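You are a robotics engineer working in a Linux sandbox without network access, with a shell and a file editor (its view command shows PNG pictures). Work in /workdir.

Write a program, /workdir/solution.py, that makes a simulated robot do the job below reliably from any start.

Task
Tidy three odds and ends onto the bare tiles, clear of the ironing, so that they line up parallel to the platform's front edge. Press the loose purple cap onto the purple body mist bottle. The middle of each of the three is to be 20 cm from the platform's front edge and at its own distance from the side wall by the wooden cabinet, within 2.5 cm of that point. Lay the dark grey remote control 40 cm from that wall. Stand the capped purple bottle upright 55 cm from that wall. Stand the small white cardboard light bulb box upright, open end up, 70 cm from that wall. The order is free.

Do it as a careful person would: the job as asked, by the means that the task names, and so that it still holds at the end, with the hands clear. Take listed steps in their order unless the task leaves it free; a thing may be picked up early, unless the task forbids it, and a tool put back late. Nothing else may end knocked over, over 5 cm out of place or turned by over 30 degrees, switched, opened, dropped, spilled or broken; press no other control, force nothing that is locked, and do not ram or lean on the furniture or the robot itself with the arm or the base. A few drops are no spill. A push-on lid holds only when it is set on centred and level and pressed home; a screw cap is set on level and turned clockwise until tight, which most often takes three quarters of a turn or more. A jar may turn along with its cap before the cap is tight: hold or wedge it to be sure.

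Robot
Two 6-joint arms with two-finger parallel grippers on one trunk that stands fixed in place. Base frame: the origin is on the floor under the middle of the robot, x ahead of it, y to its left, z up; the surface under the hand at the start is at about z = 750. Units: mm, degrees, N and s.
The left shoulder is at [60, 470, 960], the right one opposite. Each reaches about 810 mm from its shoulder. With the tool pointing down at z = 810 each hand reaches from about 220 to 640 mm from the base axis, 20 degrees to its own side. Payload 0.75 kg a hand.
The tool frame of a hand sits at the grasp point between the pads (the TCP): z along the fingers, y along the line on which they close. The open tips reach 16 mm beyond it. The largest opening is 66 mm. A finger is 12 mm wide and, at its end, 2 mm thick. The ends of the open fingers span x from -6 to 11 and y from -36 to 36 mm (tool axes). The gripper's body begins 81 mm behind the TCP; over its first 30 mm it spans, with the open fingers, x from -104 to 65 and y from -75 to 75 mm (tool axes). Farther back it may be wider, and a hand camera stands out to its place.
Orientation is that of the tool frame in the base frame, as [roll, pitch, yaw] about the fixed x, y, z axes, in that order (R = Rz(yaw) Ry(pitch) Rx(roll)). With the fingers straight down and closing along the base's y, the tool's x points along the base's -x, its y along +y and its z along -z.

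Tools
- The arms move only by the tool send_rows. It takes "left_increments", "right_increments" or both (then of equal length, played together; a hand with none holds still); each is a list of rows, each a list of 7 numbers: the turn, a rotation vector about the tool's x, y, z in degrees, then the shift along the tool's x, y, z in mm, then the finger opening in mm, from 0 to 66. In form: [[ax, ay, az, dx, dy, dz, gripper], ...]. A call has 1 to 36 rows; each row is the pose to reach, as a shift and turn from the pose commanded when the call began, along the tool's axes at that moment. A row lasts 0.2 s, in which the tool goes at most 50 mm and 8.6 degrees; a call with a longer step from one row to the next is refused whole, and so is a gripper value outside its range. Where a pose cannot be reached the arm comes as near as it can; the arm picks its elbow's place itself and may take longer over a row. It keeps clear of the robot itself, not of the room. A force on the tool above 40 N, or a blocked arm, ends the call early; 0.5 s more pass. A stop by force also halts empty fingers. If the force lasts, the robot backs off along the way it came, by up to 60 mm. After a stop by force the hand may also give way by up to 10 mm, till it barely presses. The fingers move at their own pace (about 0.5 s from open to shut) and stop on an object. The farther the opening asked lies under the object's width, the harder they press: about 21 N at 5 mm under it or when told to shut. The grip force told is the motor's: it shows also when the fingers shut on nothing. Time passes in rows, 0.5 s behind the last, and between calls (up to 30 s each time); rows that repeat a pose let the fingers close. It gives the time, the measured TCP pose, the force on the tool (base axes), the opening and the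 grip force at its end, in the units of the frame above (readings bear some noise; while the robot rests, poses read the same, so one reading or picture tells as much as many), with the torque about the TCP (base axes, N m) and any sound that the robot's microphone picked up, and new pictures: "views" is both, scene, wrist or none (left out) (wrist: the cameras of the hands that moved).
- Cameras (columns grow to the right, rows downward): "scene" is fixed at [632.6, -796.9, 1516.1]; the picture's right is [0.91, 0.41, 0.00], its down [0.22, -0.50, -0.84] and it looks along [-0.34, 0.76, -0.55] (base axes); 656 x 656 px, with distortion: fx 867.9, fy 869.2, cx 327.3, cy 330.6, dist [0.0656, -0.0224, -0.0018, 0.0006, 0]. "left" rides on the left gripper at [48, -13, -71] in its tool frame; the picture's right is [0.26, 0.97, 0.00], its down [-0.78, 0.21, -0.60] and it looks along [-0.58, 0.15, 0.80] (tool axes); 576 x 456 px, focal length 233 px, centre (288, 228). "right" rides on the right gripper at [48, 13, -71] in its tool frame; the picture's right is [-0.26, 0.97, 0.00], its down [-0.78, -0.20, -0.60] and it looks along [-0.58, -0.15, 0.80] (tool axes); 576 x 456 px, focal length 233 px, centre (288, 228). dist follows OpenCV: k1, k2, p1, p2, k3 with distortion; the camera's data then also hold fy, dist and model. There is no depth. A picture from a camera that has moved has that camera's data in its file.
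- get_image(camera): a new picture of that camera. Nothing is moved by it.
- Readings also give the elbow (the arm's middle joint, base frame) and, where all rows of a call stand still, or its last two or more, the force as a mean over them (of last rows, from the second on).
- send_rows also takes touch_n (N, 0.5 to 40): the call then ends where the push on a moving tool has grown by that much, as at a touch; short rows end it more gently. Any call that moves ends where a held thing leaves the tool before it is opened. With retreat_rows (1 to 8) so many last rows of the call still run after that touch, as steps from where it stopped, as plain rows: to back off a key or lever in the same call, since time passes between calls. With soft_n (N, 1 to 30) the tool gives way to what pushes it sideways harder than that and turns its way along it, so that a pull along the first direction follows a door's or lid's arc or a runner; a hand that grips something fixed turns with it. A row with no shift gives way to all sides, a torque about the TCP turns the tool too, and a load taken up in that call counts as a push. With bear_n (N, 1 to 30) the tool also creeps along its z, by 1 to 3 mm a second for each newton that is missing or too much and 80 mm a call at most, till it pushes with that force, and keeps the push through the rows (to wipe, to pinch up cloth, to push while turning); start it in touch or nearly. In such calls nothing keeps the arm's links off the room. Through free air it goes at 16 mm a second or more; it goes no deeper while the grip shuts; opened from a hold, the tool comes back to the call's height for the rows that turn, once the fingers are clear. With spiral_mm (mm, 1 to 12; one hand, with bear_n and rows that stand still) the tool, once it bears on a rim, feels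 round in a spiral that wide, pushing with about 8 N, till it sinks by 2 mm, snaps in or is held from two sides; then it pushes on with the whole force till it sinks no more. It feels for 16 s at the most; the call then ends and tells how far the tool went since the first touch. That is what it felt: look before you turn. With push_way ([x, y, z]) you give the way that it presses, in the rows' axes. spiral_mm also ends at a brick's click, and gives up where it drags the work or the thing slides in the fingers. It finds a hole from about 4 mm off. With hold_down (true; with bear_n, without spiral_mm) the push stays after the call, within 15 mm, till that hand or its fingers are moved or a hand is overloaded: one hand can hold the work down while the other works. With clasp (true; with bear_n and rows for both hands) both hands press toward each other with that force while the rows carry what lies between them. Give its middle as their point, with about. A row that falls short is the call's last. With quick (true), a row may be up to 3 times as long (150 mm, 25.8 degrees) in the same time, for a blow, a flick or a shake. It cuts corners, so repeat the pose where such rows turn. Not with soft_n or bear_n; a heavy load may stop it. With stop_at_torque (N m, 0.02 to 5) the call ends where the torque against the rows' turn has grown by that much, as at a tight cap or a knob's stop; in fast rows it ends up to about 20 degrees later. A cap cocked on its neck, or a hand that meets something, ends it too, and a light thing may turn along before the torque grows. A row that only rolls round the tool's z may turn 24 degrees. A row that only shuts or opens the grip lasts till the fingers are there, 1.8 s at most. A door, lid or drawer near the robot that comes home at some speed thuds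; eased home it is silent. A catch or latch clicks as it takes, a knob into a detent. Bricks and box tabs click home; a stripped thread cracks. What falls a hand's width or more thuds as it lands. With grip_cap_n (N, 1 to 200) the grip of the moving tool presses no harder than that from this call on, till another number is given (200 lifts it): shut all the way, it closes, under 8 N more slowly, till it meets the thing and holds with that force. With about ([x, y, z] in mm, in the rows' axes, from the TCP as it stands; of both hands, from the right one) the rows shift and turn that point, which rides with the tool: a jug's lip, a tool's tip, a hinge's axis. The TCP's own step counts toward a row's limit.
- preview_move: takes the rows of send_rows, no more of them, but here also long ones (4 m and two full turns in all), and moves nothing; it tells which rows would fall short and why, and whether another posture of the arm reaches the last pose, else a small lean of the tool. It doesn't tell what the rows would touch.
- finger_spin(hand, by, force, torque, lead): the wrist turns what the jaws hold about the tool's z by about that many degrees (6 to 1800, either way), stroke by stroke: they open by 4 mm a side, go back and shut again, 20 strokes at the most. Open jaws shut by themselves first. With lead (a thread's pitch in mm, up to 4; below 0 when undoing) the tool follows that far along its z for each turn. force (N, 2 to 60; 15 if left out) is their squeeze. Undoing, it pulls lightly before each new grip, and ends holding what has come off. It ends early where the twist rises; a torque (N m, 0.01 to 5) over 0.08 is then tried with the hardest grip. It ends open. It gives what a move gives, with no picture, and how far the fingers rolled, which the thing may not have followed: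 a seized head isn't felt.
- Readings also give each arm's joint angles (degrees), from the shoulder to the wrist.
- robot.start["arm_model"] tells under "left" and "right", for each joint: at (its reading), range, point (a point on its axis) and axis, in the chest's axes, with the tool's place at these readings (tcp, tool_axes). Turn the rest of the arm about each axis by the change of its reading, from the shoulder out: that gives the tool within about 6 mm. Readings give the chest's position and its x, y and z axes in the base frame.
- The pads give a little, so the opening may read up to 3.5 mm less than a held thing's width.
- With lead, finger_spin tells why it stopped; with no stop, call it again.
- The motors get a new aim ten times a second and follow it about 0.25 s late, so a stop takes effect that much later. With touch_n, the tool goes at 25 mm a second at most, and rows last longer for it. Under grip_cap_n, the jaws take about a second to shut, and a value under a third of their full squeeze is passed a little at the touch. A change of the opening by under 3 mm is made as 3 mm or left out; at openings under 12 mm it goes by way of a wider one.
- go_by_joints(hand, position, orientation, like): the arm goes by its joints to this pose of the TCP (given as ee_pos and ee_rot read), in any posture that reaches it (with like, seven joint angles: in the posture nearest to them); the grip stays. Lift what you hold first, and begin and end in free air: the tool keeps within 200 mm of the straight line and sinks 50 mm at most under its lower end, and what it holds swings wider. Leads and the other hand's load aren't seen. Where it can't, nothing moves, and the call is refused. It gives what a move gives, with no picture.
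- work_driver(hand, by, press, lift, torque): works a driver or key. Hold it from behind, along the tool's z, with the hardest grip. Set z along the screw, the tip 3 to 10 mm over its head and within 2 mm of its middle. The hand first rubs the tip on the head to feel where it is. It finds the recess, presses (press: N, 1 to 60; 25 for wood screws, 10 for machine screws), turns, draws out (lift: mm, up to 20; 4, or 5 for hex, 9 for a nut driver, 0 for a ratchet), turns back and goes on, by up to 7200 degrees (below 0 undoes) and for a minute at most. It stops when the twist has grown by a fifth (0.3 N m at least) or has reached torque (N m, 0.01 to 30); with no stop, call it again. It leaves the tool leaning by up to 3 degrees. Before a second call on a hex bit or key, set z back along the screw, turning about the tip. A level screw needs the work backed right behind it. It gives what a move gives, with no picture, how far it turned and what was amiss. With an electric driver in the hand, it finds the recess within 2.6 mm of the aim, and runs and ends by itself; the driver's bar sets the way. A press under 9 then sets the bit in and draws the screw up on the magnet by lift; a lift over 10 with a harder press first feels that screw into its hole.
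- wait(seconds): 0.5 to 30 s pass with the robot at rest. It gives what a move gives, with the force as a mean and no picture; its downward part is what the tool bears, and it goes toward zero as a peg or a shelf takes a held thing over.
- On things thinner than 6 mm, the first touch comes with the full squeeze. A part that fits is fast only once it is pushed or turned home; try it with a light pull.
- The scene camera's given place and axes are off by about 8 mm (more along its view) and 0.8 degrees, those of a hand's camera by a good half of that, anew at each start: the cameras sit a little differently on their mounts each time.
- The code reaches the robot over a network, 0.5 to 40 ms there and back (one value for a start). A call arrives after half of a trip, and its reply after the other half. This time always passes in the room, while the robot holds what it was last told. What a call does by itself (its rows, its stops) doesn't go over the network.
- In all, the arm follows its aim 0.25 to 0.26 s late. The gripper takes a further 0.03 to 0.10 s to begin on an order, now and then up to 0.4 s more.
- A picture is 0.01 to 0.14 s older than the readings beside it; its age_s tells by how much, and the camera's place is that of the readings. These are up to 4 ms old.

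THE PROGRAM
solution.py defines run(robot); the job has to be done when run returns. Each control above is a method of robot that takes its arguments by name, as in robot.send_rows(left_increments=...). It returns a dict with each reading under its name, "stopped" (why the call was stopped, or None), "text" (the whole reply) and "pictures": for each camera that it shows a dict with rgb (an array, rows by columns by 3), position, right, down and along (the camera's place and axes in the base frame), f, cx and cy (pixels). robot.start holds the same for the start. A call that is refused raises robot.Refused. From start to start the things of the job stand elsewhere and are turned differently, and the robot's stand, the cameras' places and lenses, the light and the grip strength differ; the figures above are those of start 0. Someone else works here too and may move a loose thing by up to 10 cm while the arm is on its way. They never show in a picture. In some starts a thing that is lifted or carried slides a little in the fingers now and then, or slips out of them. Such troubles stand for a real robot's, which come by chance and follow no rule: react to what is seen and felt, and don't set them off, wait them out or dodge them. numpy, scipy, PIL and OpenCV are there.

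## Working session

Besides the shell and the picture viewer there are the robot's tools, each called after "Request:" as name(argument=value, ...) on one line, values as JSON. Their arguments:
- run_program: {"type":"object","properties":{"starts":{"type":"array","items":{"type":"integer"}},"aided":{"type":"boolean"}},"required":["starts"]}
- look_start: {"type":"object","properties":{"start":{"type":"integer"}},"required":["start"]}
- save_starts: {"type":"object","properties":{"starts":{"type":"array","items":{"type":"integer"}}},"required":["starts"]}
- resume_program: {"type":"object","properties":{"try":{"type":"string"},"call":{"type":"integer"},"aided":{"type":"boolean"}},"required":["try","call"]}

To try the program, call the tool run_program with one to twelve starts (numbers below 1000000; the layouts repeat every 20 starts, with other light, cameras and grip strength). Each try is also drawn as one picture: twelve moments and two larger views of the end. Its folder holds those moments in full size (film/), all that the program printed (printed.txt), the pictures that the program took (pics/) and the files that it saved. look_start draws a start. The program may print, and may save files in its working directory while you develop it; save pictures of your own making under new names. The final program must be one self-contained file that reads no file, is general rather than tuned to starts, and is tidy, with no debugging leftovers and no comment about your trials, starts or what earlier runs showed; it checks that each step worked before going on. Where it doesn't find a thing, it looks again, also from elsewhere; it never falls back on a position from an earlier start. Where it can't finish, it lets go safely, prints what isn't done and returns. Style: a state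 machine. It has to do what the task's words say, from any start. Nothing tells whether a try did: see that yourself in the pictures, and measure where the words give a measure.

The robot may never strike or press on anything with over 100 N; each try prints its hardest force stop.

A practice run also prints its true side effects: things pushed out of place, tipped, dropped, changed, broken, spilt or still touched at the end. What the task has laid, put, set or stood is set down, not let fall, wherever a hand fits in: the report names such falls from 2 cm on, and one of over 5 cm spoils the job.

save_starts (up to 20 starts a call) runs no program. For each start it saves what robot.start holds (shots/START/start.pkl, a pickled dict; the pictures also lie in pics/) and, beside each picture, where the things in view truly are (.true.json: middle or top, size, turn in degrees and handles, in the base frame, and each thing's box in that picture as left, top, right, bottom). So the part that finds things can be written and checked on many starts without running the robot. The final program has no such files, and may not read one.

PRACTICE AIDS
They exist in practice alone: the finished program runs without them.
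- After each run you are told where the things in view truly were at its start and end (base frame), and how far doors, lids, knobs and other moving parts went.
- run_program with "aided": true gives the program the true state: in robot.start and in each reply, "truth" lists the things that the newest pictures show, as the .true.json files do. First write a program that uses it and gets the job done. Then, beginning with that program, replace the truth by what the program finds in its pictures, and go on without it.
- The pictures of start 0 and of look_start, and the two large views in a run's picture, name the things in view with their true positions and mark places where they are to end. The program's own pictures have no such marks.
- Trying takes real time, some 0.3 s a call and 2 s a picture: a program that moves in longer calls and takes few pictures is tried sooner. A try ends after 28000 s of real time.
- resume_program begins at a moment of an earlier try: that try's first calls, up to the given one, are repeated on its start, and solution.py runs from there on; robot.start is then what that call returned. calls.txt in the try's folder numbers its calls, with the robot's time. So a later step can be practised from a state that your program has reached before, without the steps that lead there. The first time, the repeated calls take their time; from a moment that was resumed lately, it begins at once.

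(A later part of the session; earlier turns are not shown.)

View /workdir/runs/002_start2/pics/000_scene.png

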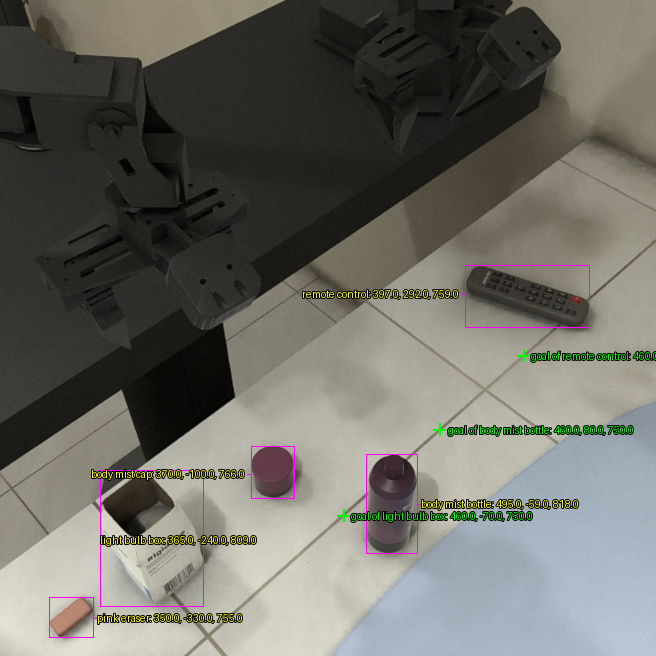

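View /workdir/runs/003_start13/pics/000_scene.png

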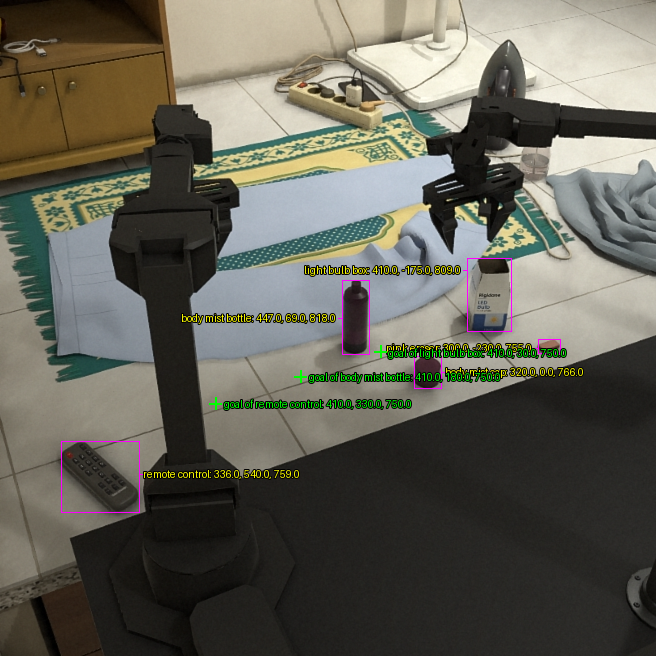

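```bash
cd /workdir; python3 -c "
import pickle,numpy as np,cv2
from PIL import Image
for c in ['left','right']:
  ims=[]
  for i in range(12):
    s=pickle.load(open(f'shots/{i}/start.pkl','rb'))
    im=cv2.resize(s['pictures'][c]['rgb'],(432,342),interpolation=cv2.INTER_AREA)
    cv2.putText(im,str(i),(5,25),0,0.8,(255,255,0),2)
    ims.append(im)
  Image.fromarray(np.vstack([np.hstack(ims[r*4:r*4+4]) for r in range(3)])).save(f'tmp/w_{c}.png')
for i in range(20):
    s=pickle.load(open(f'shots/{i}/start.pkl','rb'))
    print(i,[(c,{k:v for k,v in p.items() if k in('f','fy','cx','cy','dist')},p['rgb'].shape) for c,p in s['pictures'].items()])
"
```

```text
0 [('scene', {'f': 867.9, 'cx': 327.3, 'cy': 330.6, 'fy': 869.2, 'dist': array([ 0.0656, -0.0224, -0.0018,  0.0006,  0.    ])}, (656, 656, 3)), ('right', {'f': 232.6, 'cx': 288.0, 'cy': 228.0}, (456, 576, 3)), ('left', {'f': 232.6, 'cx': 288.0, 'cy': 228.0}, (456, 576, 3))]
1 [('scene', {'f': 700.5, 'cx': 327.3, 'cy': 330.6, 'fy': 701.5, 'dist': array([ 0.0656, -0.0224, -0.0018,  0.0006,  0.    ])}, (656, 656, 3)), ('right', {'f': 232.6, 'cx': 288.0, 'cy': 228.0}, (456, 576, 3)), ('left', {'f': 232.6, 'cx': 288.0, 'cy': 228.0}, (456, 576, 3))]
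2 [('scene', {'f': 811.0, 'cx': 327.3, 'cy': 330.6, 'fy': 812.2, 'dist': array([ 0.0656, -0.0224, -0.0018,  0.0006,  0.    ])}, (656, 656, 3)), ('right', {'f': 232.6, 'cx': 288.0, 'cy': 228.0}, (456, 576, 3)), ('left', {'f': 232.6, 'cx': 288.0, 'cy': 228.0}, (456, 576, 3))]
3 [('scene', {'f': 867.9, 'cx': 327.3, 'cy': 330.6, 'fy': 869.2, 'dist': array([ 0.0656, -0.0224, -0.0018,  0.0006,  0.    ])}, (656, 656, 3)), ('right', {'f': 232.6, 'cx': 288.0, 'cy': 228.0}, (456, 576, 3)), ('left', {'f': 232.6, 'cx': 288.0, 'cy': 228.0}, (456, 576, 3))]
4 [('scene', {'f': 867.9, 'cx': 327.3, 'cy': 330.6, 'fy': 869.2, 'dist': array([ 0.0656, -0.0224, -0.0018,  0.0006,  0.    ])}, (656, 656, 3)), ('right', {'f': 232.6, 'cx': 288.0, 'cy': 228.0}, (456, 576, 3)), ('left', {'f': 232.6, 'cx': 288.0, 'cy': 228.0}, (456, 576, 3))]
5 [('scene', {'f': 677.8, 'cx': 327.3, 'cy': 330.6, 'fy': 678.8, 'dist': array([ 0.0656, -0.0224, -0.0018,  0.0006,  0.    ])}, (656, 656, 3)), ('right', {'f': 232.6, 'cx': 288.0, 'cy': 228.0}, (456, 576, 3)), ('left', {'f': 232.6, 'cx': 288.0, 'cy': 228.0}, (456, 576, 3))]
6 [('scene', {'f': 813.0, 'cx': 327.3, 'cy': 330.6, 'fy': 814.2, 'dist': array([ 0.0656, -0.0224, -0.0018,  0.0006,  0.    ])}, (656, 656, 3)), ('right', {'f': 232.6, 'cx': 288.0, 'cy': 228.0}, (456, 576, 3)), ('left', {'f': 232.6, 'cx': 288.0, 'cy': 228.0}, (456, 576, 3))]
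7 [('scene', {'f': 670.0, 'cx': 327.3, 'cy': 330.6, 'fy': 671.0, 'dist': array([ 0.0656, -0.0224, -0.0018,  0.0006,  0.    ])}, (656, 656, 3)), ('right', {'f': 232.6, 'cx': 288.0, 'cy': 228.0}, (456, 576, 3)), ('left', {'f': 232.6, 'cx': 288.0, 'cy': 228.0}, (456, 576, 3))]
8 [('scene', {'f': 689.2, 'cx': 327.3, 'cy': 330.6, 'fy': 690.2, 'dist': array([ 0.0656, -0.0224, -0.0018,  0.0006,  0.    ])}, (656, 656, 3)), ('right', {'f': 232.6, 'cx': 288.0, 'cy': 228.0}, (456, 576, 3)), ('left', {'f': 232.6, 'cx': 288.0, 'cy': 228.0}, (456, 576, 3))]
9 [('scene', {'f': 646.9, 'cx': 327.3, 'cy': 330.6, 'fy': 647.9, 'dist': array([ 0.0656, -0.0224, -0.0018,  0.0006,  0.    ])}, (656, 656, 3)), ('right', {'f': 232.6, 'cx': 288.0, 'cy': 228.0}, (456, 576, 3)), ('left', {'f': 232.6, 'cx': 288.0, 'cy': 228.0}, (456, 576, 3))]
10 [('scene', {'f': 867.9, 'cx': 327.3, 'cy': 330.6, 'fy': 869.2, 'dist': array([ 0.0656, -0.0224, -0.0018,  0.0006,  0.    ])}, (656, 656, 3)), ('right', {'f': 232.6, 'cx': 288.0, 'cy': 228.0}, (456, 576, 3)), ('left', {'f': 232.6, 'cx': 288.0, 'cy': 228.0}, (456, 576, 3))]
11 [('scene', {'f': 789.5, 'cx': 327.3, 'cy': 330.6, 'fy': 790.6, 'dist': array([ 0.0656, -0.0224, -0.0018,  0.0006,  0.    ])}, (656, 656, 3)), ('right', {'f': 232.6, 'cx': 288.0, 'cy': 228.0}, (456, 576, 3)), ('left', {'f': 232.6, 'cx': 288.0, 'cy': 228.0}, (456, 576, 3))]
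12 [('scene', {'f': 700.7, 'cx': 327.3, 'cy': 330.6, 'fy': 701.8, 'dist': array([ 0.0656, -0.0224, -0.0018,  0.0006,  0.    ])}, (656, 656, 3)), ('right', {'f': 232.6, 'cx': 288.0, 'cy': 228.0}, (456, 576, 3)), ('left', {'f': 232.6, 'cx': 288.0, 'cy': 228.0}, (456, 576, 3))]
13 [('scene', {'f': 867.9, 'cx': 327.3, 'cy': 330.6, 'fy': 869.2, 'dist': array([ 0.0656, -0.0224, -0.0018,  0.0006,  0.    ])}, (656, 656, 3)), ('right', {'f': 232.6, 'cx': 288.0, 'cy': 228.0}, (456, 576, 3)), ('left', {'f': 232.6, 'cx': 288.0, 'cy': 228.0}, (456, 576, 3))]
14 [('scene', {'f': 724.3, 'cx': 327.3, 'cy': 330.6, 'fy': 725.4, 'dist': array([ 0.0656, -0.0224, -0.0018,  0.0006,  0.    ])}, (656, 656, 3)), ('right', {'f': 232.6, 'cx': 288.0, 'cy': 228.0}, (456, 576, 3)), ('left', {'f': 232.6, 'cx': 288.0, 'cy': 228.0}, (456, 576, 3))]
15 [('scene', {'f': 867.9, 'cx': 327.3, 'cy': 330.6, 'fy': 869.2, 'dist': array([ 0.0656, -0.0224, -0.0018,  0.0006,  0.    ])}, (656, 656, 3)), ('right', {'f': 232.6, 'cx': 288.0, 'cy': 228.0}, (456, 576, 3)), ('left', {'f': 232.6, 'cx': 288.0, 'cy': 228.0}, (456, 576, 3))]
16 [('scene', {'f': 867.9, 'cx': 327.3, 'cy': 330.6, 'fy': 869.2, 'dist': array([ 0.0656, -0.0224, -0.0018,  0.0006,  0.    ])}, (656, 656, 3)), ('right', {'f': 232.6, 'cx': 288.0, 'cy': 228.0}, (456, 576, 3)), ('left', {'f': 232.6, 'cx': 288.0, 'cy': 228.0}, (456, 576, 3))]
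17 [('scene', {'f': 867.9, 'cx': 327.3, 'cy': 330.6, 'fy': 869.2, 'dist': array([ 0.0656, -0.0224, -0.0018,  0.0006,  0.    ])}, (656, 656, 3)), ('right', {'f': 232.6, 'cx': 288.0, 'cy': 228.0}, (456, 576, 3)), ('left', {'f': 232.6, 'cx': 288.0, 'cy': 228.0}, (456, 576, 3))]
18 [('scene', {'f': 732.5, 'cx': 327.3, 'cy': 330.6, 'fy': 733.6, 'dist': array([ 0.0656, -0.0224, -0.0018,  0.0006,  0.    ])}, (656, 656, 3)), ('right', {'f': 232.6, 'cx': 288.0, 'cy': 228.0}, (456, 576, 3)), ('left', {'f': 232.6, 'cx': 288.0, 'cy': 228.0}, (456, 576, 3))]
19 [('scene', {'f': 867.9, 'cx': 327.3, 'cy': 330.6, 'fy': 869.2, 'dist': array([ 0.0656, -0.0224, -0.0018,  0.0006,  0.    ])}, (656, 656, 3)), ('right', {'f': 232.6, 'cx': 288.0, 'cy': 228.0}, (456, 576, 3)), ('left', {'f': 232.6, 'cx': 288.0, 'cy': 228.0}, (456, 576, 3))]
```

View /workdir/tmp/w_left.png

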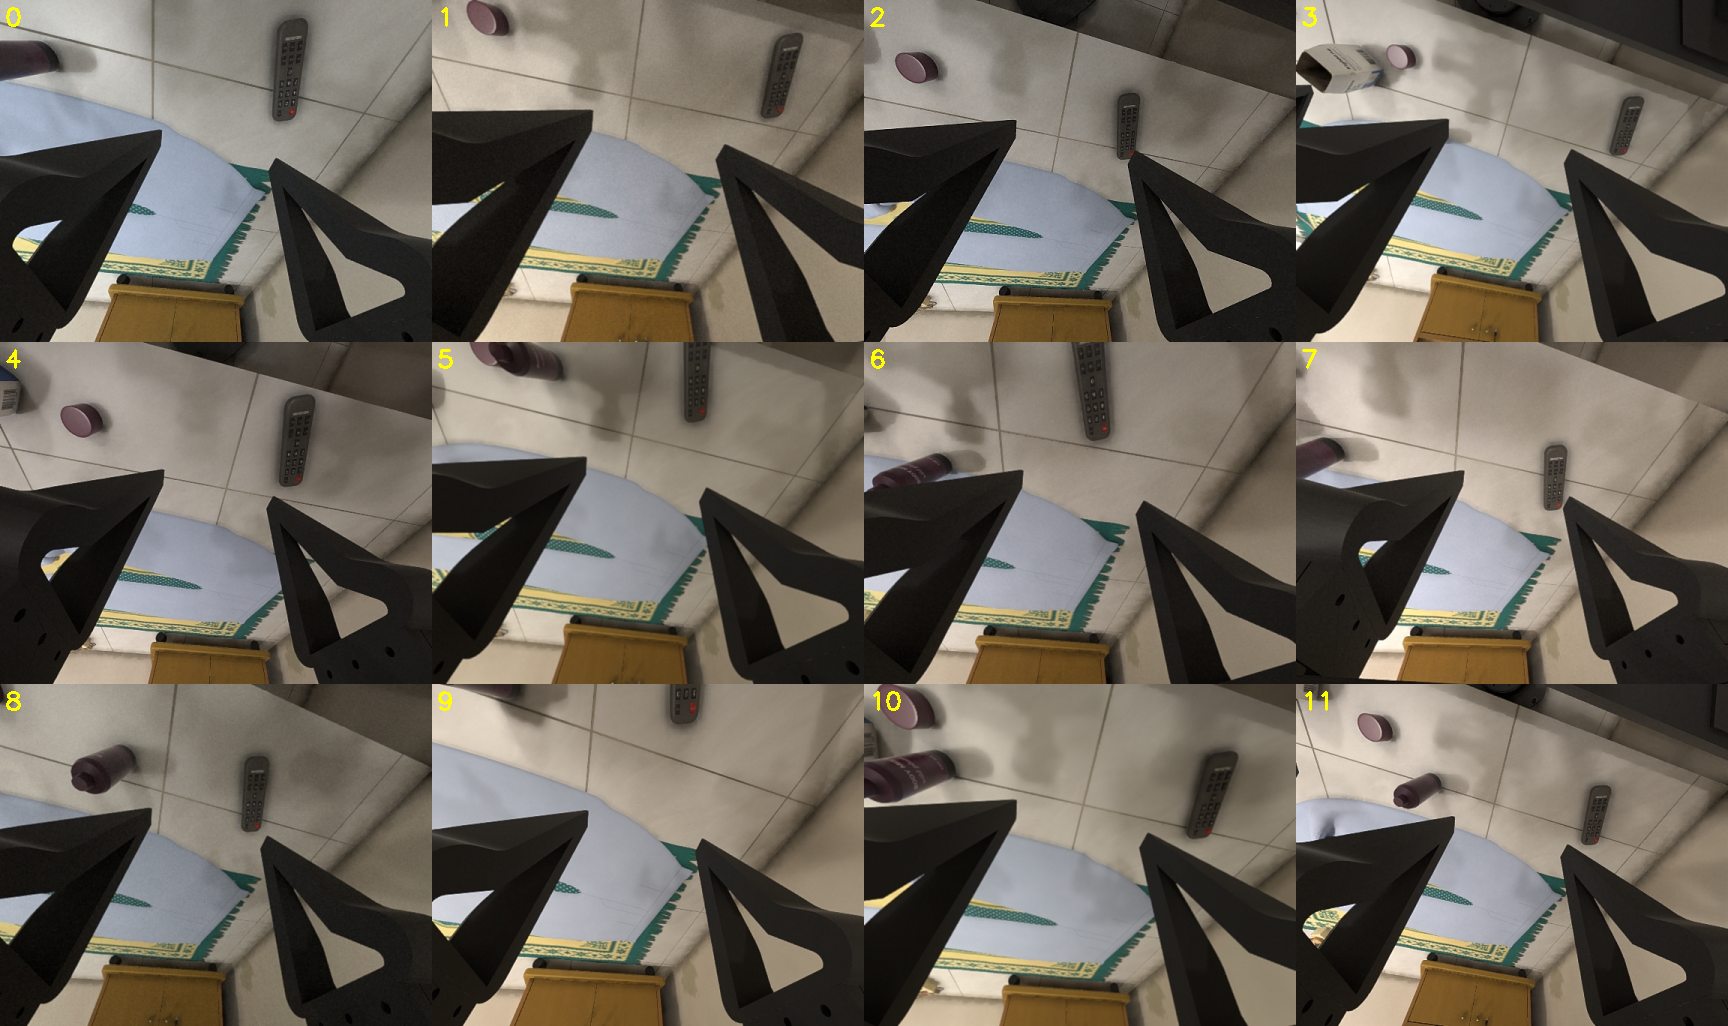

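```bash
cd /workdir; mkdir -p dev; cat > dev/common.py <<'EOF'
import pickle,json,numpy as np,cv2
from PIL import Image
from scipy.spatial.transform import Rotation as Rot
def load(i):
    s=pickle.load(open(f'/workdir/shots/{i}/start.pkl','rb'))
    T={};B={}
    for c in ['scene','left','right']:
        B[c]={}
        for t in json.load(open(f'/workdir/shots/{i}/pics/000_{c}.true.json'))['things']:
            T.setdefault(t['name'],t)
            if 'box' in t: B[c][t['name']]=t['box']
    return s,T,B
def camR(p): return np.array([p['right'],p['down'],p['along']]).T
def proj(p,P,R=None,t=None):
    R=camR(p) if R is None else R; t=np.array(p['position']) if t is None else t
    Q=(np.asarray(P,float)-t)@R
    x=Q[...,0]/Q[...,2];y=Q[...,1]/Q[...,2]
    if 'dist' in p:
        k1,k2,p1,p2,k3=p['dist'];r2=x*x+y*y;g=1+k1*r2+k2*r2*r2+k3*r2**3
        x,y=x*g+2*p1*x*y+p2*(r2+2*x*x),y*g+p1*(r2+2*y*y)+2*p2*x*y
    u=p['f']*x+p['cx'];v=p.get('fy',p['f'])*y+p['cy']
    u=np.where(Q[...,2]>1,u,-1e4)
    return np.stack([u,v],-1)
def rect(p,x0,x1,y0,y1,res,z=750,R=None,t=None):
    # rows: x increasing downward, cols: y increasing
    X,Y=np.meshgrid(np.arange(x0,x1,res),np.arange(y0,y1,res),indexing='ij')
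    uv=proj(p,np.stack([X,Y,np.full(X.shape,z)],-1),R,t).astype(np.float32)-0.5
    return cv2.remap(p['rgb'],uv[...,0],uv[...,1],cv2.INTER_LINEAR)
def Rof(rpy): return Rot.from_euler('xyz',rpy,degrees=True).as_matrix()
EOF
cat > dev/r1.py <<'EOF'
from common import *
ims=[]
for i in [0,2,3,4,10,13,15,17]:
    s,T,B=load(i)
    ox,oy=np.array(T['tiled platform']['top'][:2])-[770,-70]
    im=rect(s['pictures']['scene'],130+ox,730+ox,-500+oy,800+oy,1.6)
    for x in [210,410]: cv2.line(im,(0,int((x-130)/1.6)),(20,int((x-130)/1.6)),(255,0,0),1);cv2.line(im,(790,int((x-130)/1.6)),(812,int((x-130)/1.6)),(255,0,0),1)
    for y in range(-400,800,100): cv2.line(im,(int((y+500)/1.6),0),(int((y+500)/1.6),15),(255,255,0),1)
    cv2.line(im,(int((680+500)/1.6),0),(int((680+500)/1.6),100),(255,0,0),1)
    cv2.putText(im,str(i),(5,25),0,0.8,(255,255,0),2)
    ims.append(im)
Image.fromarray(np.vstack([np.hstack(ims[r*2:r*2+2]) for r in range(4)])).save('../tmp/a.png')
for i in range(20):
    s,T,B=load(i)
    o=[]
    for h in ['left','right']:
        R=Rof(s[h+'_ee_rot']);p=s['pictures'][h]
        o+=[np.round((p['position']-s[h+'_ee_pos'])@R,1),np.round(p['along']@R,2),np.round(p['right']@R,2)]
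    print(i,*o)
EOF
cd dev; python3 r1.py
```

```text
0 [ 47.9 -11.4 -71.3] [-0.58  0.15  0.8 ] [ 0.26  0.97 -0.  ] [ 48.2  12.1 -70.7] [-0.58 -0.15  0.8 ] [-0.26  0.97  0.  ]
1 [ 47.3 -12.3 -71.2] [-0.58  0.15  0.8 ] [ 0.26  0.97 -0.  ] [ 48.4  12.7 -70.5] [-0.58 -0.15  0.8 ] [-0.26  0.97 -0.  ]
2 [ 49.2 -12.2 -71. ] [-0.58  0.15  0.8 ] [ 0.26  0.97 -0.  ] [ 47.1  12.4 -70.5] [-0.58 -0.15  0.8 ] [-0.26  0.97  0.  ]
3 [ 47.8 -11.7 -71.2] [-0.58  0.15  0.8 ] [ 0.26  0.97 -0.  ] [ 47.8  12.2 -70.5] [-0.58 -0.15  0.8 ] [-0.26  0.97  0.  ]
4 [ 48.7 -11.6 -71. ] [-0.58  0.15  0.8 ] [ 0.26  0.97 -0.  ] [ 48.   12.3 -70.6] [-0.58 -0.15  0.8 ] [-0.25  0.97 -0.  ]
5 [ 48.1 -13.6 -71.4] [-0.58  0.15  0.8 ] [ 0.26  0.97 -0.  ] [ 47.6  13.4 -70.7] [-0.58 -0.15  0.8 ] [-0.26  0.97  0.  ]
6 [ 48.8 -12.5 -71.2] [-0.58  0.15  0.8 ] [ 0.26  0.97 -0.  ] [ 47.8  12.2 -70.6] [-0.58 -0.15  0.8 ] [-0.26  0.97 -0.  ]
7 [ 47.2 -12.9 -68.4] [-0.58  0.15  0.8 ] [ 0.25  0.97 -0.  ] [ 47.5  13.3 -70.7] [-0.58 -0.15  0.8 ] [-0.26  0.97  0.  ]
8 [ 49.2 -11.8 -71.2] [-0.58  0.15  0.8 ] [0.25 0.97 0.  ] [ 47.3  12.4 -70.5] [-0.58 -0.15  0.8 ] [-0.26  0.97  0.  ]
9 [ 47. -13. -71.] [-0.58  0.15  0.8 ] [ 0.26  0.97 -0.  ] [ 48.4  12.8 -70.4] [-0.58 -0.15  0.8 ] [-0.26  0.97 -0.  ]
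10 [ 46.9 -13.  -71.1] [-0.58  0.15  0.8 ] [0.26 0.97 0.  ] [ 48.8  12.6 -70.7] [-0.58 -0.15  0.8 ] [-0.26  0.97 -0.  ]
11 [ 49.1 -13.4 -71.3] [-0.58  0.15  0.8 ] [0.26 0.97 0.  ] [ 47.8  13.  -70.7] [-0.58 -0.15  0.8 ] [-0.26  0.97  0.  ]
12 [ 48.  -11.8 -71.1] [-0.58  0.15  0.8 ] [ 0.26  0.97 -0.  ] [ 47.9  12.1 -70.6] [-0.58 -0.15  0.8 ] [-0.26  0.97 -0.  ]
13 [ 47.5 -11.8 -71. ] [-0.58  0.15  0.8 ] [0.26 0.97 0.  ] [ 48.1  12.2 -70.4] [-0.58 -0.15  0.8 ] [-0.26  0.97 -0.  ]
14 [ 47.  -13.4 -71.1] [-0.58  0.15  0.8 ] [ 0.26  0.97 -0.  ] [ 48.6  12.7 -70.7] [-0.58 -0.15  0.8 ] [-0.26  0.97  0.  ]
15 [ 49.2 -12.1 -70.7] [-0.58  0.15  0.8 ] [ 0.26  0.97 -0.  ] [ 47.6  12.3 -70.5] [-0.58 -0.15  0.8 ] [-0.26  0.97 -0.  ]
16 [ 48.2 -14.1 -71.4] [-0.58  0.15  0.8 ] [0.26 0.97 0.  ] [ 47.9  13.7 -70.8] [-0.58 -0.15  0.8 ] [-0.26  0.97  0.  ]
17 [ 46.7 -12.2 -71.1] [-0.58  0.15  0.8 ] [ 0.26  0.97 -0.  ] [ 50.   12.9 -69.9] [-0.58 -0.15  0.8 ] [-0.26  0.97 -0.  ]
18 [ 48.6 -12.  -71. ] [-0.58  0.15  0.8 ] [0.26 0.97 0.  ] [ 47.6  12.7 -70.6] [-0.58 -0.15  0.8 ] [-0.26  0.97 -0.  ]
19 [ 47.4 -11.8 -71.3] [-0.58  0.15  0.8 ] [ 0.25  0.97 -0.  ] [ 48.5  12.1 -70.5] [-0.58 -0.15  0.8 ] [-0.26  0.97 -0.  ]
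```

View /workdir/tmp/a.png

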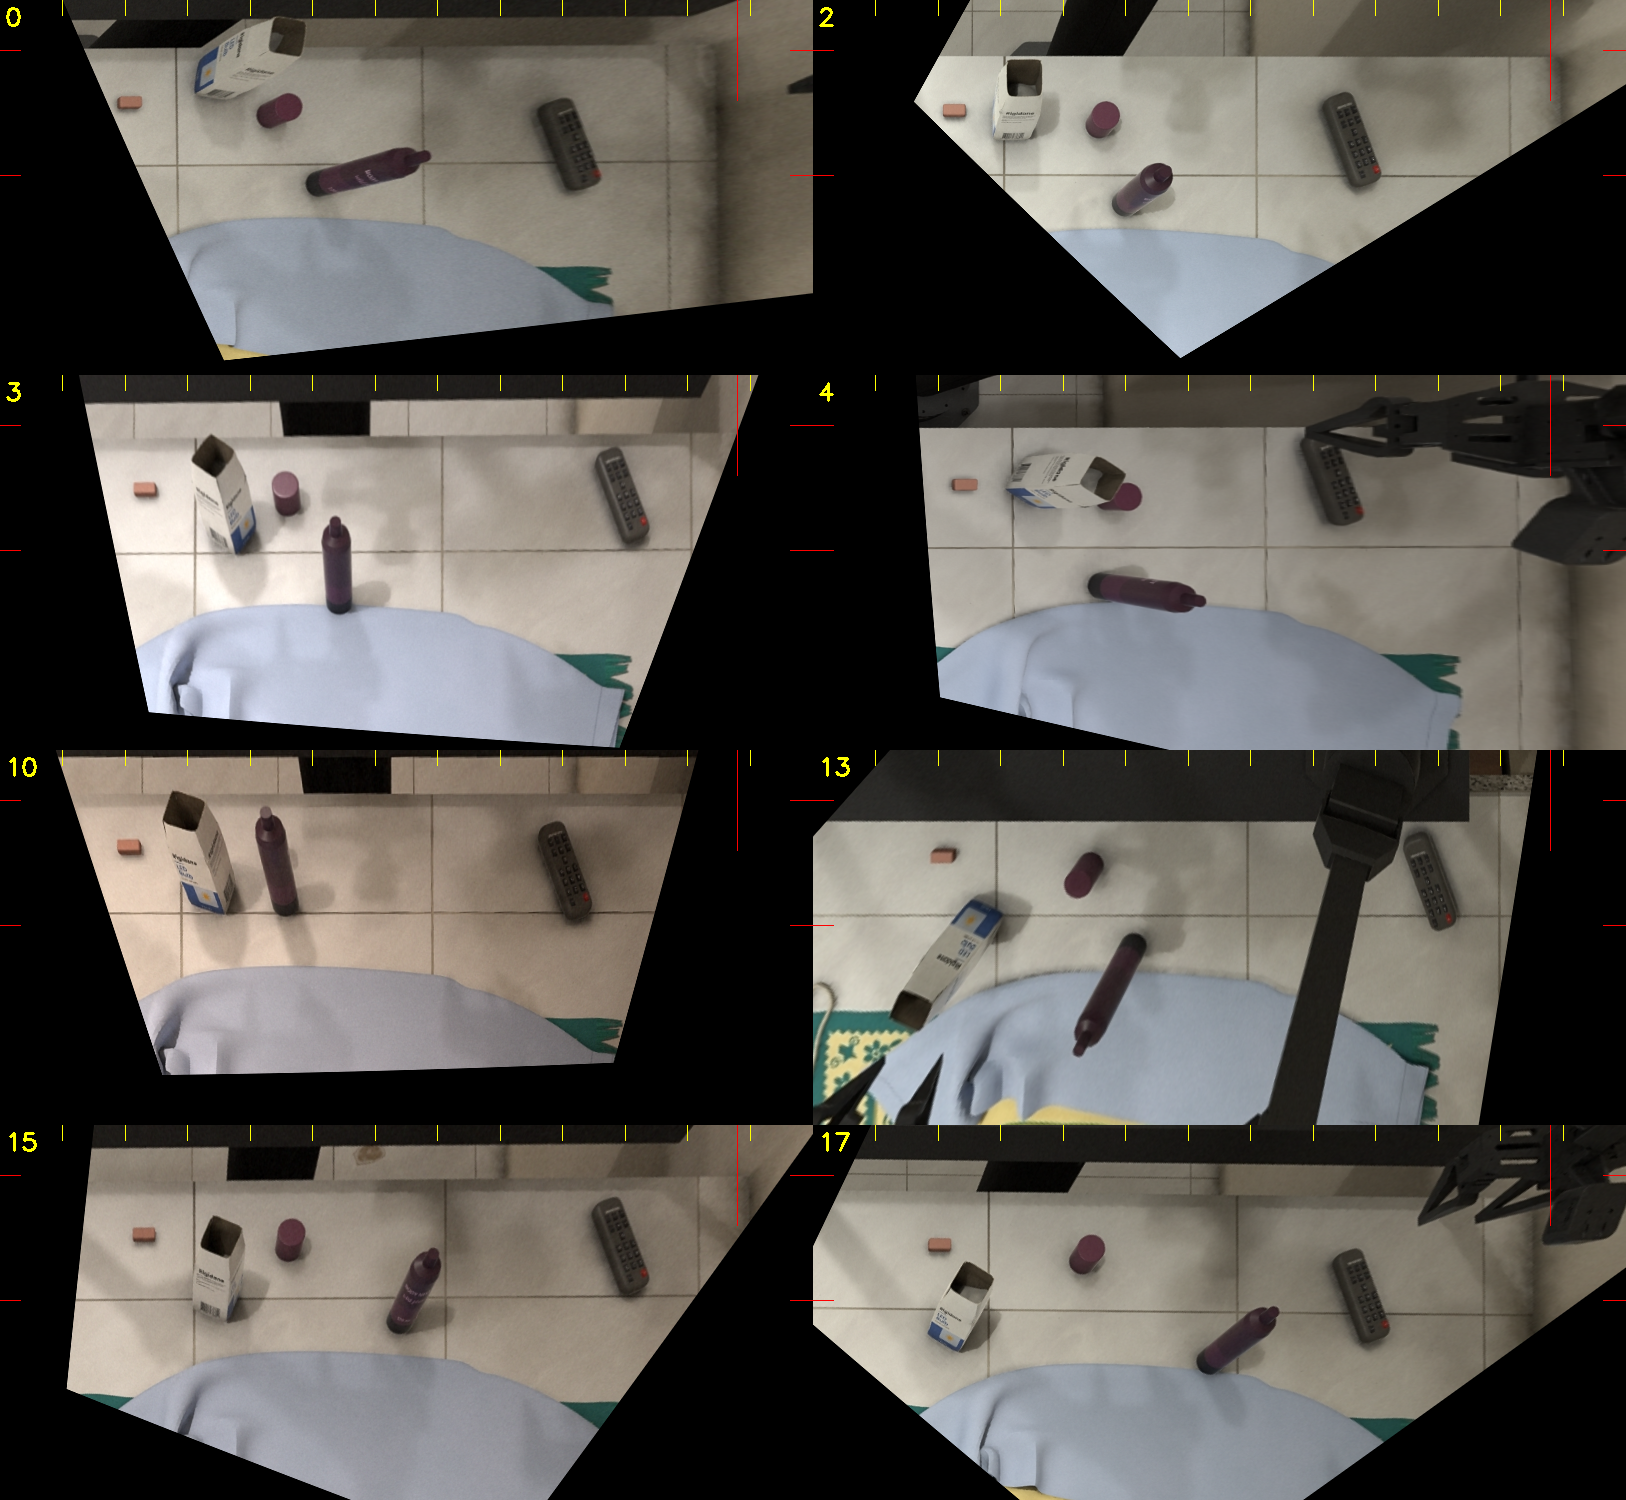

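```bash
cd /workdir; cat > dev/mv.py <<'EOF'
import numpy as np, pickle, time
from scipy.spatial.transform import Rotation as Rot
def Rof(rpy): return Rot.from_euler('xyz',rpy,degrees=True).as_matrix()
def att(az,tilt,roll=0):
    return Rot.from_euler('z',az,degrees=True).as_matrix()@Rot.from_euler('y',-tilt,degrees=True).as_matrix()@np.diag([-1.,1,-1])@Rot.from_euler('z',roll,degrees=True).as_matrix()
SH={'left':np.array([60,470.]),'right':np.array([60,-470.])}
def azim(h,p): d=np.array(p[:2])-SH[h]; return np.degrees(np.arctan2(d[1],d[0]))
class M:
    def __init__(s,robot):
        s.r=robot;s.last=robot.start;s.log=[];s.g={'left':66,'right':66}
    def pose(s,h): return np.array(s.last[h+'_ee_pos']),Rof(s.last[h+'_ee_rot'])
    def go(s,h,p,R=None,g=None,step=40,hold=0,**kw):
        p0,R0=s.pose(h)
        R=R0 if R is None else R
        if g is not None: s.g[h]=g
        d=R0.T@(np.array(p,float)-p0); w=Rot.from_matrix(R0.T@R).as_rotvec(degrees=True)
        n=int(min(36-hold,max(1,np.ceil(max(np.linalg.norm(d)/step,np.linalg.norm(w)/7)))))
        rows=[[*(w*min(k,n)/n),*(d*min(k,n)/n),s.g[h]] for k in range(1,n+1+hold)]
        s.last=s.r.send_rows(**{h+'_increments':[[float(x) for x in r] for r in rows]},**kw)
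        p1,R1=s.pose(h)
        print(h,'to',np.round(p),'err',np.round(p1-p,1),np.round(Rot.from_matrix(R1@R.T).as_rotvec(degrees=True),1),'F',s.last[h+'_force'],'g',s.last[h+'_grip_width'],s.last[h+'_grip_force'],s.last['stopped'])
        return s.last
    def snap(s,c,tag=''):
        r=s.r.get_image(camera=c)
        s.log.append((c,tag,dict(s.last,pictures=None),r))
        return r
    def save(s): pickle.dump((s.r.start,s.log),open('log.pkl','wb'))
EOF
cat > dev/e1.py <<'EOF'
def run(robot):
    m=M(robot)
    T={t['name']:np.array(t.get('centre',[0,0,0])) for t in robot.start['truth']}
    r=m.snap('left'); print({k:v for k,v in r.items() if k not in('pictures',)})
    for g in [43,20,0,66]:
        m.go('left',m.pose('left')[0],g=g,hold=3); m.snap('left',f'g{g}')
    b=T['body mist bottle']
    az=azim('left',b);u=np.array([np.cos(np.radians(az)),np.sin(np.radians(az)),0])
    m.go('right',[300,-300,1080],att(20,0))
    for t,back,z in [(0,60,1000),(20,60,960),(45,60,930),(45,20,910),(60,50,890),(0,150,1000)]:
        p=b-u*back;p[2]=z
        m.go('left',p,att(az,t));m.go('left',p,att(az,t));m.snap('left',f'bottle {t}')
    print(m.last['text'])
    m.go('left',[330,400,1050],att(0,0))
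    for nm in ['light bulb box','body mist cap']:
      b=T[nm];az=azim('right',b);u=np.array([np.cos(np.radians(az)),np.sin(np.radians(az)),0])
      for t,back,z in [(0,0,1000),(0,0,930),(20,30,930)]:
        p=b-u*back;p[2]=z
        m.go('right',p,att(az,t));m.go('right',p,att(az,t));m.snap('right',f'{nm} {t}')
    m.snap('scene')
    m.save()
EOF
cat dev/mv.py dev/e1.py > solution.py
```

```text
(no output)
```

Request:
run_program(starts=[0], aided=true)

```text
start 0: the program ran to its end; ended at 37 s after 48 calls; force stops 0; side effects: none; picture: runs/004_start0/film.png
truly, at the start (base frame, mm): body mist bottle middle [432.0, 27.0, 818.0], turned 69.0 degrees; remote control middle [374.0, 424.0, 759.0], turned -70.0 degrees; tiled platform top [770.0, -70.0, 750.0], turned -90.0 degrees; light bulb box middle [262.0, -140.0, 809.0], turned 170.0 degrees; body mist cap middle [320.0, -50.0, 766.0], turned -90.0 degrees; pink eraser middle [300.0, -280.0, 755.0], turned -90.0 degrees
truly, at the end (base frame, mm): body mist bottle middle [432.0, 27.0, 818.0], turned 69.0 degrees; remote control middle [374.0, 424.0, 759.0], turned -70.0 degrees; tiled platform top [770.0, -70.0, 750.0], turned -90.0 degrees; light bulb box middle [262.0, -140.0, 809.0], turned 170.0 degrees; body mist cap middle [320.0, -50.0, 766.0], turned -90.0 degrees; pink eraser middle [300.0, -280.0, 755.0], turned -90.0 degrees
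 ] F [-10.4, 14.1, 0.9] g 65.8 0.0 None
left to [400.  65. 890.] err [ 3.  -4.2 -5.3] [ 0.9  0.7 -0.4] F [5.5, -8.6, -3.0] g 65.8 0.1 None
left to [400.  65. 890.] err [-0.3  1.6 -8.6] [0.2 0.3 0.1] F [11.4, -11.7, -7.5] g 65.8 0.1 None
left to [ 336.  142. 1000.] err [-3.9  3.7 10.1] [-1.4 -1.2  0.5] F [-11.1, 13.2, -6.4] g 65.8 0.1 None
left to [ 336.  142. 1000.] err [-0.6  0.1  0.9] [ 0.2  0.1 -0.1] F [-11.3, 13.8, -5.7] g 65.8 0.0 None
clock: 22.6
left_ee_pos: [334.9, 142.0, 1000.9]
left_ee_rot: [179.9, -0.2, 129.9]
left_force: [-11.3, 13.8, -5.7]
left_torque: [-0.14, -0.23, -0.03]
left_grip_width: 65.8
left_grip_force: 0.0
left_joint angles: [50.1, 14.1, 0.0, 82.8, -0.1, 83.4, -0.1]
left_elbow: [144.0, 370.0, 1236.1]
right_ee_pos: [300.2, -301.1, 1077.2]
right_ee_rot: [179.6, -0.5, -160.1]
right_force: [6.1, 4.9, 0.7]
right_torque: [0.07, -0.13, -0.02]
right_grip_width: 66.1
right_grip_force: 0.0
right_joint angles: [34.7, -12.1, 0.0, 100.0, 0.6, 92.5, 14.8]
right_elbow: [55.9, -473.0, 1266.1]
left joints allow a turn about the tool's z of: [170.0, -170.0]
chest position: [-0.1, 0.1, 960.0]
chest axes: [[1.0, 0.0, 0.0], [0.0, 1.0, 0.0], [0.0, 0.0, 1.0]]
left to [ 330  400 1050] err [ 5.7 -2.6 -3.5] [-0.5  0.8 -0.5] F [13.8, -3.4, 4.9] g 65.8 0.0 None
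right to [ 262. -140. 1000.] err [-1.  -2.9  5.6] [-0.1 -0.6 -0.5] F [-6.8, -11.2, -3.1] g 66.1 0.1 None
right to [ 262. -140. 1000.] err [-0.2  1.6  0.6] [ 0.2 -0.4  0.6] F [-7.0, -10.4, -2.2] g 66.1 0.0 None
right to [ 262. -140.  930.] err [1.9 3.8 4.1] [ 0.5 -0.2  0.4] F [0.2, 1.3, 6.3] g 66.1 0.0 None
right to [ 262. -140.  930.] err [-0.1  0.5 -2.3] [ 0.1  0.  -0. ] F [-0.2, 1.5, 3.7] g 66.1 0.0 None
right to [ 246. -166.  930.] err [-0.  -1.8 -8.8] [-1.7  1.  -0.1] F [7.1, 11.7, -1.3] g 66.1 0.1 None
right to [ 246. -166.  930.] err [-0.  -0.6 -0.1] [ 0.  -0.3 -0.1] F [9.1, 12.2, -0.6] g 66.1 0.1 None
right to [ 320.  -50. 1000.] err [-3.2 -2.8  9.6] [ 1.4 -0.6 -0. ] F [-9.2, -14.6, -5.7] g 66.1 0.0 None
right to [ 320.  -50. 1000.] err [-0.1  1.4  0.8] [ 0.   0.2 -0. ] F [-11.7, -17.6, -7.3] g 66.1 0.1 None
right to [320. -50. 930.] err [1.3 0.4 4.1] [ 0.2  0.1 -0.1] F [0.1, 2.3, 6.3] g 66.1 0.1 None
right to [320. -50. 930.] err [ 1.8  0.3 -0.8] [ 0.1 -0.1  0.2] F [2.0, 2.1, 6.1] g 66.1 0.0 None
right to [304. -76. 930.] err [ -0.1  -1.6 -16.6] [-2.5  1.  -0. ] F [8.2, 14.2, -3.1] g 66.1 0.1 None
right to [304. -76. 930.] err [-1.2 -0.2 -0.8] [ 0.5 -0.2 -0. ] F [8.0, 13.9, -0.3] g 66.1 0.1 None
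```

```bash
cd /workdir; ls runs/004_start0 runs/004_start0/pics | head -40; head -c 3000 runs/004_start0/printed.txt; cat > dev/mont.py <<'EOF'
import sys,pickle,numpy as np,cv2
from PIL import Image
def mont(ims,cols,out,scale=1.0,labels=None):
    ims=[np.ascontiguousarray(i) for i in ims]
    h=max(i.shape[0] for i in ims);w=max(i.shape[1] for i in ims)
    o=[]
    for k,i in enumerate(ims):
        c=np.zeros((h,w,3),np.uint8);c[:i.shape[0],:i.shape[1]]=i if i.ndim==3 else i[...,None]
        c=cv2.resize(c,None,fx=scale,fy=scale,interpolation=cv2.INTER_AREA if scale<1 else cv2.INTER_CUBIC)
        cv2.putText(c,str(labels[k] if labels else k),(5,18),0,0.55,(255,255,0),1,cv2.LINE_AA);o.append(c)
    while len(o)%cols:o.append(np.zeros_like(o[0]))
    Image.fromarray(np.vstack([np.hstack(o[r:r+cols]) for r in range(0,len(o),cols)])).save(out)
EOF
cd dev; python3 -c "
from mont import *
st,log=pickle.load(open('../runs/004_start0/log.pkl','rb'))
print(len(log))
sel=[1,3,5,6,7,8,9,12,13]
mont([log[i][3]['pictures'][log[i][0]]['rgb'] for i in sel],3,'../tmp/a.png',1,[log[i][1] for i in sel])
"
```

```text
runs/004_start0:
calls.txt
film
film.png
log.pkl
pics
printed.txt
solution.py

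runs/004_start0/pics:
000_left.json
000_left.png
000_right.json
000_right.png
000_scene.json
000_scene.png
001_left.json
001_left.png
003_left.json
003_left.png
005_left.json
005_left.png
007_left.json
007_left.png
010_left.json
010_left.png
014_left.json
014_left.png
018_left.json
018_left.png
021_left.json
021_left.png
024_left.json
024_left.png
028_left.json
028_left.png
031_left.json
031_left.png
036_right.json
036_right.png
{'stopped': None, 'text': 'taken', 'taken': '', 'truth': [{'name': 'body mist bottle', 'centre': [432.0, 27.0, 818.0], 'size': [43.0, 43.0, 136.0], 'yaw': 69.0, 'tilt': 0, 'foot_top_z': [750.0, 886.0]}, {'name': 'remote control', 'centre': [374.0, 424.0, 759.0], 'size': [44.0, 150.0, 17.0], 'yaw': -70.0, 'tilt': 0, 'foot_top_z': [750.0, 767.0]}, {'name': 'tiled platform', 'top': [770.0, -70.0, 750.0], 'size': [1440.0, 1100.0], 'yaw': -90.0}, {'name': 'light bulb box', 'centre': [262.0, -140.0, 809.0], 'size': [62.0, 62.0, 118.0], 'yaw': 170.0, 'tilt': 0, 'foot_top_z': [750.0, 868.0]}, {'name': 'body mist cap', 'centre': [320.0, -50.0, 766.0], 'size': [43.0, 43.0, 32.0], 'yaw': -90.0, 'tilt': 0, 'foot_top_z': [750.0, 782.0]}, {'name': 'pink eraser', 'centre': [300.0, -280.0, 755.0], 'size': [36.0, 18.0, 10.0], 'yaw': -90.0, 'tilt': 0, 'foot_top_z': [750.0, 760.0]}]}
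left to [ 406.  312. 1018.] err [0.  0.1 0. ] [-0.1  0.1  0. ] F [-0.2, -0.2, -0.5] g 43.1 0.0 None
left to [ 406.  312. 1018.] err [ 0.  -0.1  0.1] [ 0.1 -0.1  0.1] F [-0.3, -1.4, -1.2] g 19.9 0.1 None
left to [ 406.  312. 1018.] err [0.1 0.1 0. ] [-0.1  0.1  0. ] F [0.1, -0.8, -0.8] g 0.0 17.1 None
left to [ 406.  312. 1018.] err [-0.4 -0.8  0.4] [-0.  -0.   0.1] F [-1.8, -0.7, -1.7] g 65.8 0.1 None
right to [ 300 -300 1080] err [ 1.6  1.  -2.5] [ 0.4  0.5 -0.1] F [10.5, 8.8, 5.1] g 66.1 0.0 None
left to [ 393.   73. 1000.] err [-1.1  2.3 -0.1] [ 0.4 -0.3  0.2] F [-16.1, 20.3, -8.9] g 65.8 0.0 None
left to [ 393.   73. 1000.] err [ 0.3 -0.9 -0.1] [ 0.1 -0.3 -0.2] F [-19.0, 22.0, -9.8] g 65.8 0.0 None
left to [393.  73. 960.] err [  0.6  -1.7 -14.2] [ 1.2  1.4 -0.1] F [12.9, -16.2, 0.9] g 65.8 0.1 None
left to [393.  73. 960.] err [ 0.3  0.2 -0.3] [-0.1  0.  -0.2] F [12.2, -16.0, 1.5] g 65.8 0.1 None
left to [393.  73. 930.] err [0.8 0.9 2.1] [ 0.3 -0.2 -0. ] F [11.1, -12.6, -2.8] g 65.8 0.0 None
left to [393.  73. 930.] err [0.2 0.3 2.4] [-0.3 -0.5  0.1] F [10.9, -11.6, -1.2] g 65.8 0.1 None
left to [419.  42. 910.] err [-3.4  2.2 10.9] [-1.1 -0.4  0.1] F [-10.9, 12.9, -1.1] g 65.8 0.1 None
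left to [419.  42. 910.] err [-0.  -0.3  0.1] [-0.  -0.1  0. ] F [-10.4, 14.1, 0.9] g 65.8 0.0 None
left to [400.  65. 890.] err [ 3.  -4.2 -5.3] [ 0.9  0.7 -0.4] F [5.5, -8.6, -3.0] g 65.8 0.1 None
left to [400.  65. 890.] err [-0.3  1.6 -8.6] [0.2 0.3 0.1] F [11.4, -11.7, -7.5] g 65.8 0.1 None
left to [ 336.  142. 1000.] err [-3.9  3.7 10.1] [-1.4 -1.2  0.5] F [-11.1, 13.2, -6.4] g 65.8 0.1 None
left to [ 336.  142. 1000.] err [-0.6  0.1  0.9] [ 0.2  0.1 -0.1] F [-11.3, 13.8, -5.7] g 65.8 0.0 None
clock: 22.6
left_ee_pos: [334.9, 142.0, 1000.9]
left_ee_rot: [179.9, -0.2, 129.9]
left_force: [-11.3, 13.8, -5.7]
left_torque: [-0.14, -0.23, -0.03]
left_grip_width: 65.8
left_grip_force: 0.0
left_joint angles: [50.1, 14.1, 0.0, 82.8, -0.1, 83.4, -0.1]
left_elbow: [144.0, 370.0, 1236.1]
right_ee_pos: [300.2, -301.1, 1077.2]
right_ee_rot: [179.6, -0.5, -160.1]
right_force: [6.1, 4.9, 0.7]
right_torque: 18
```

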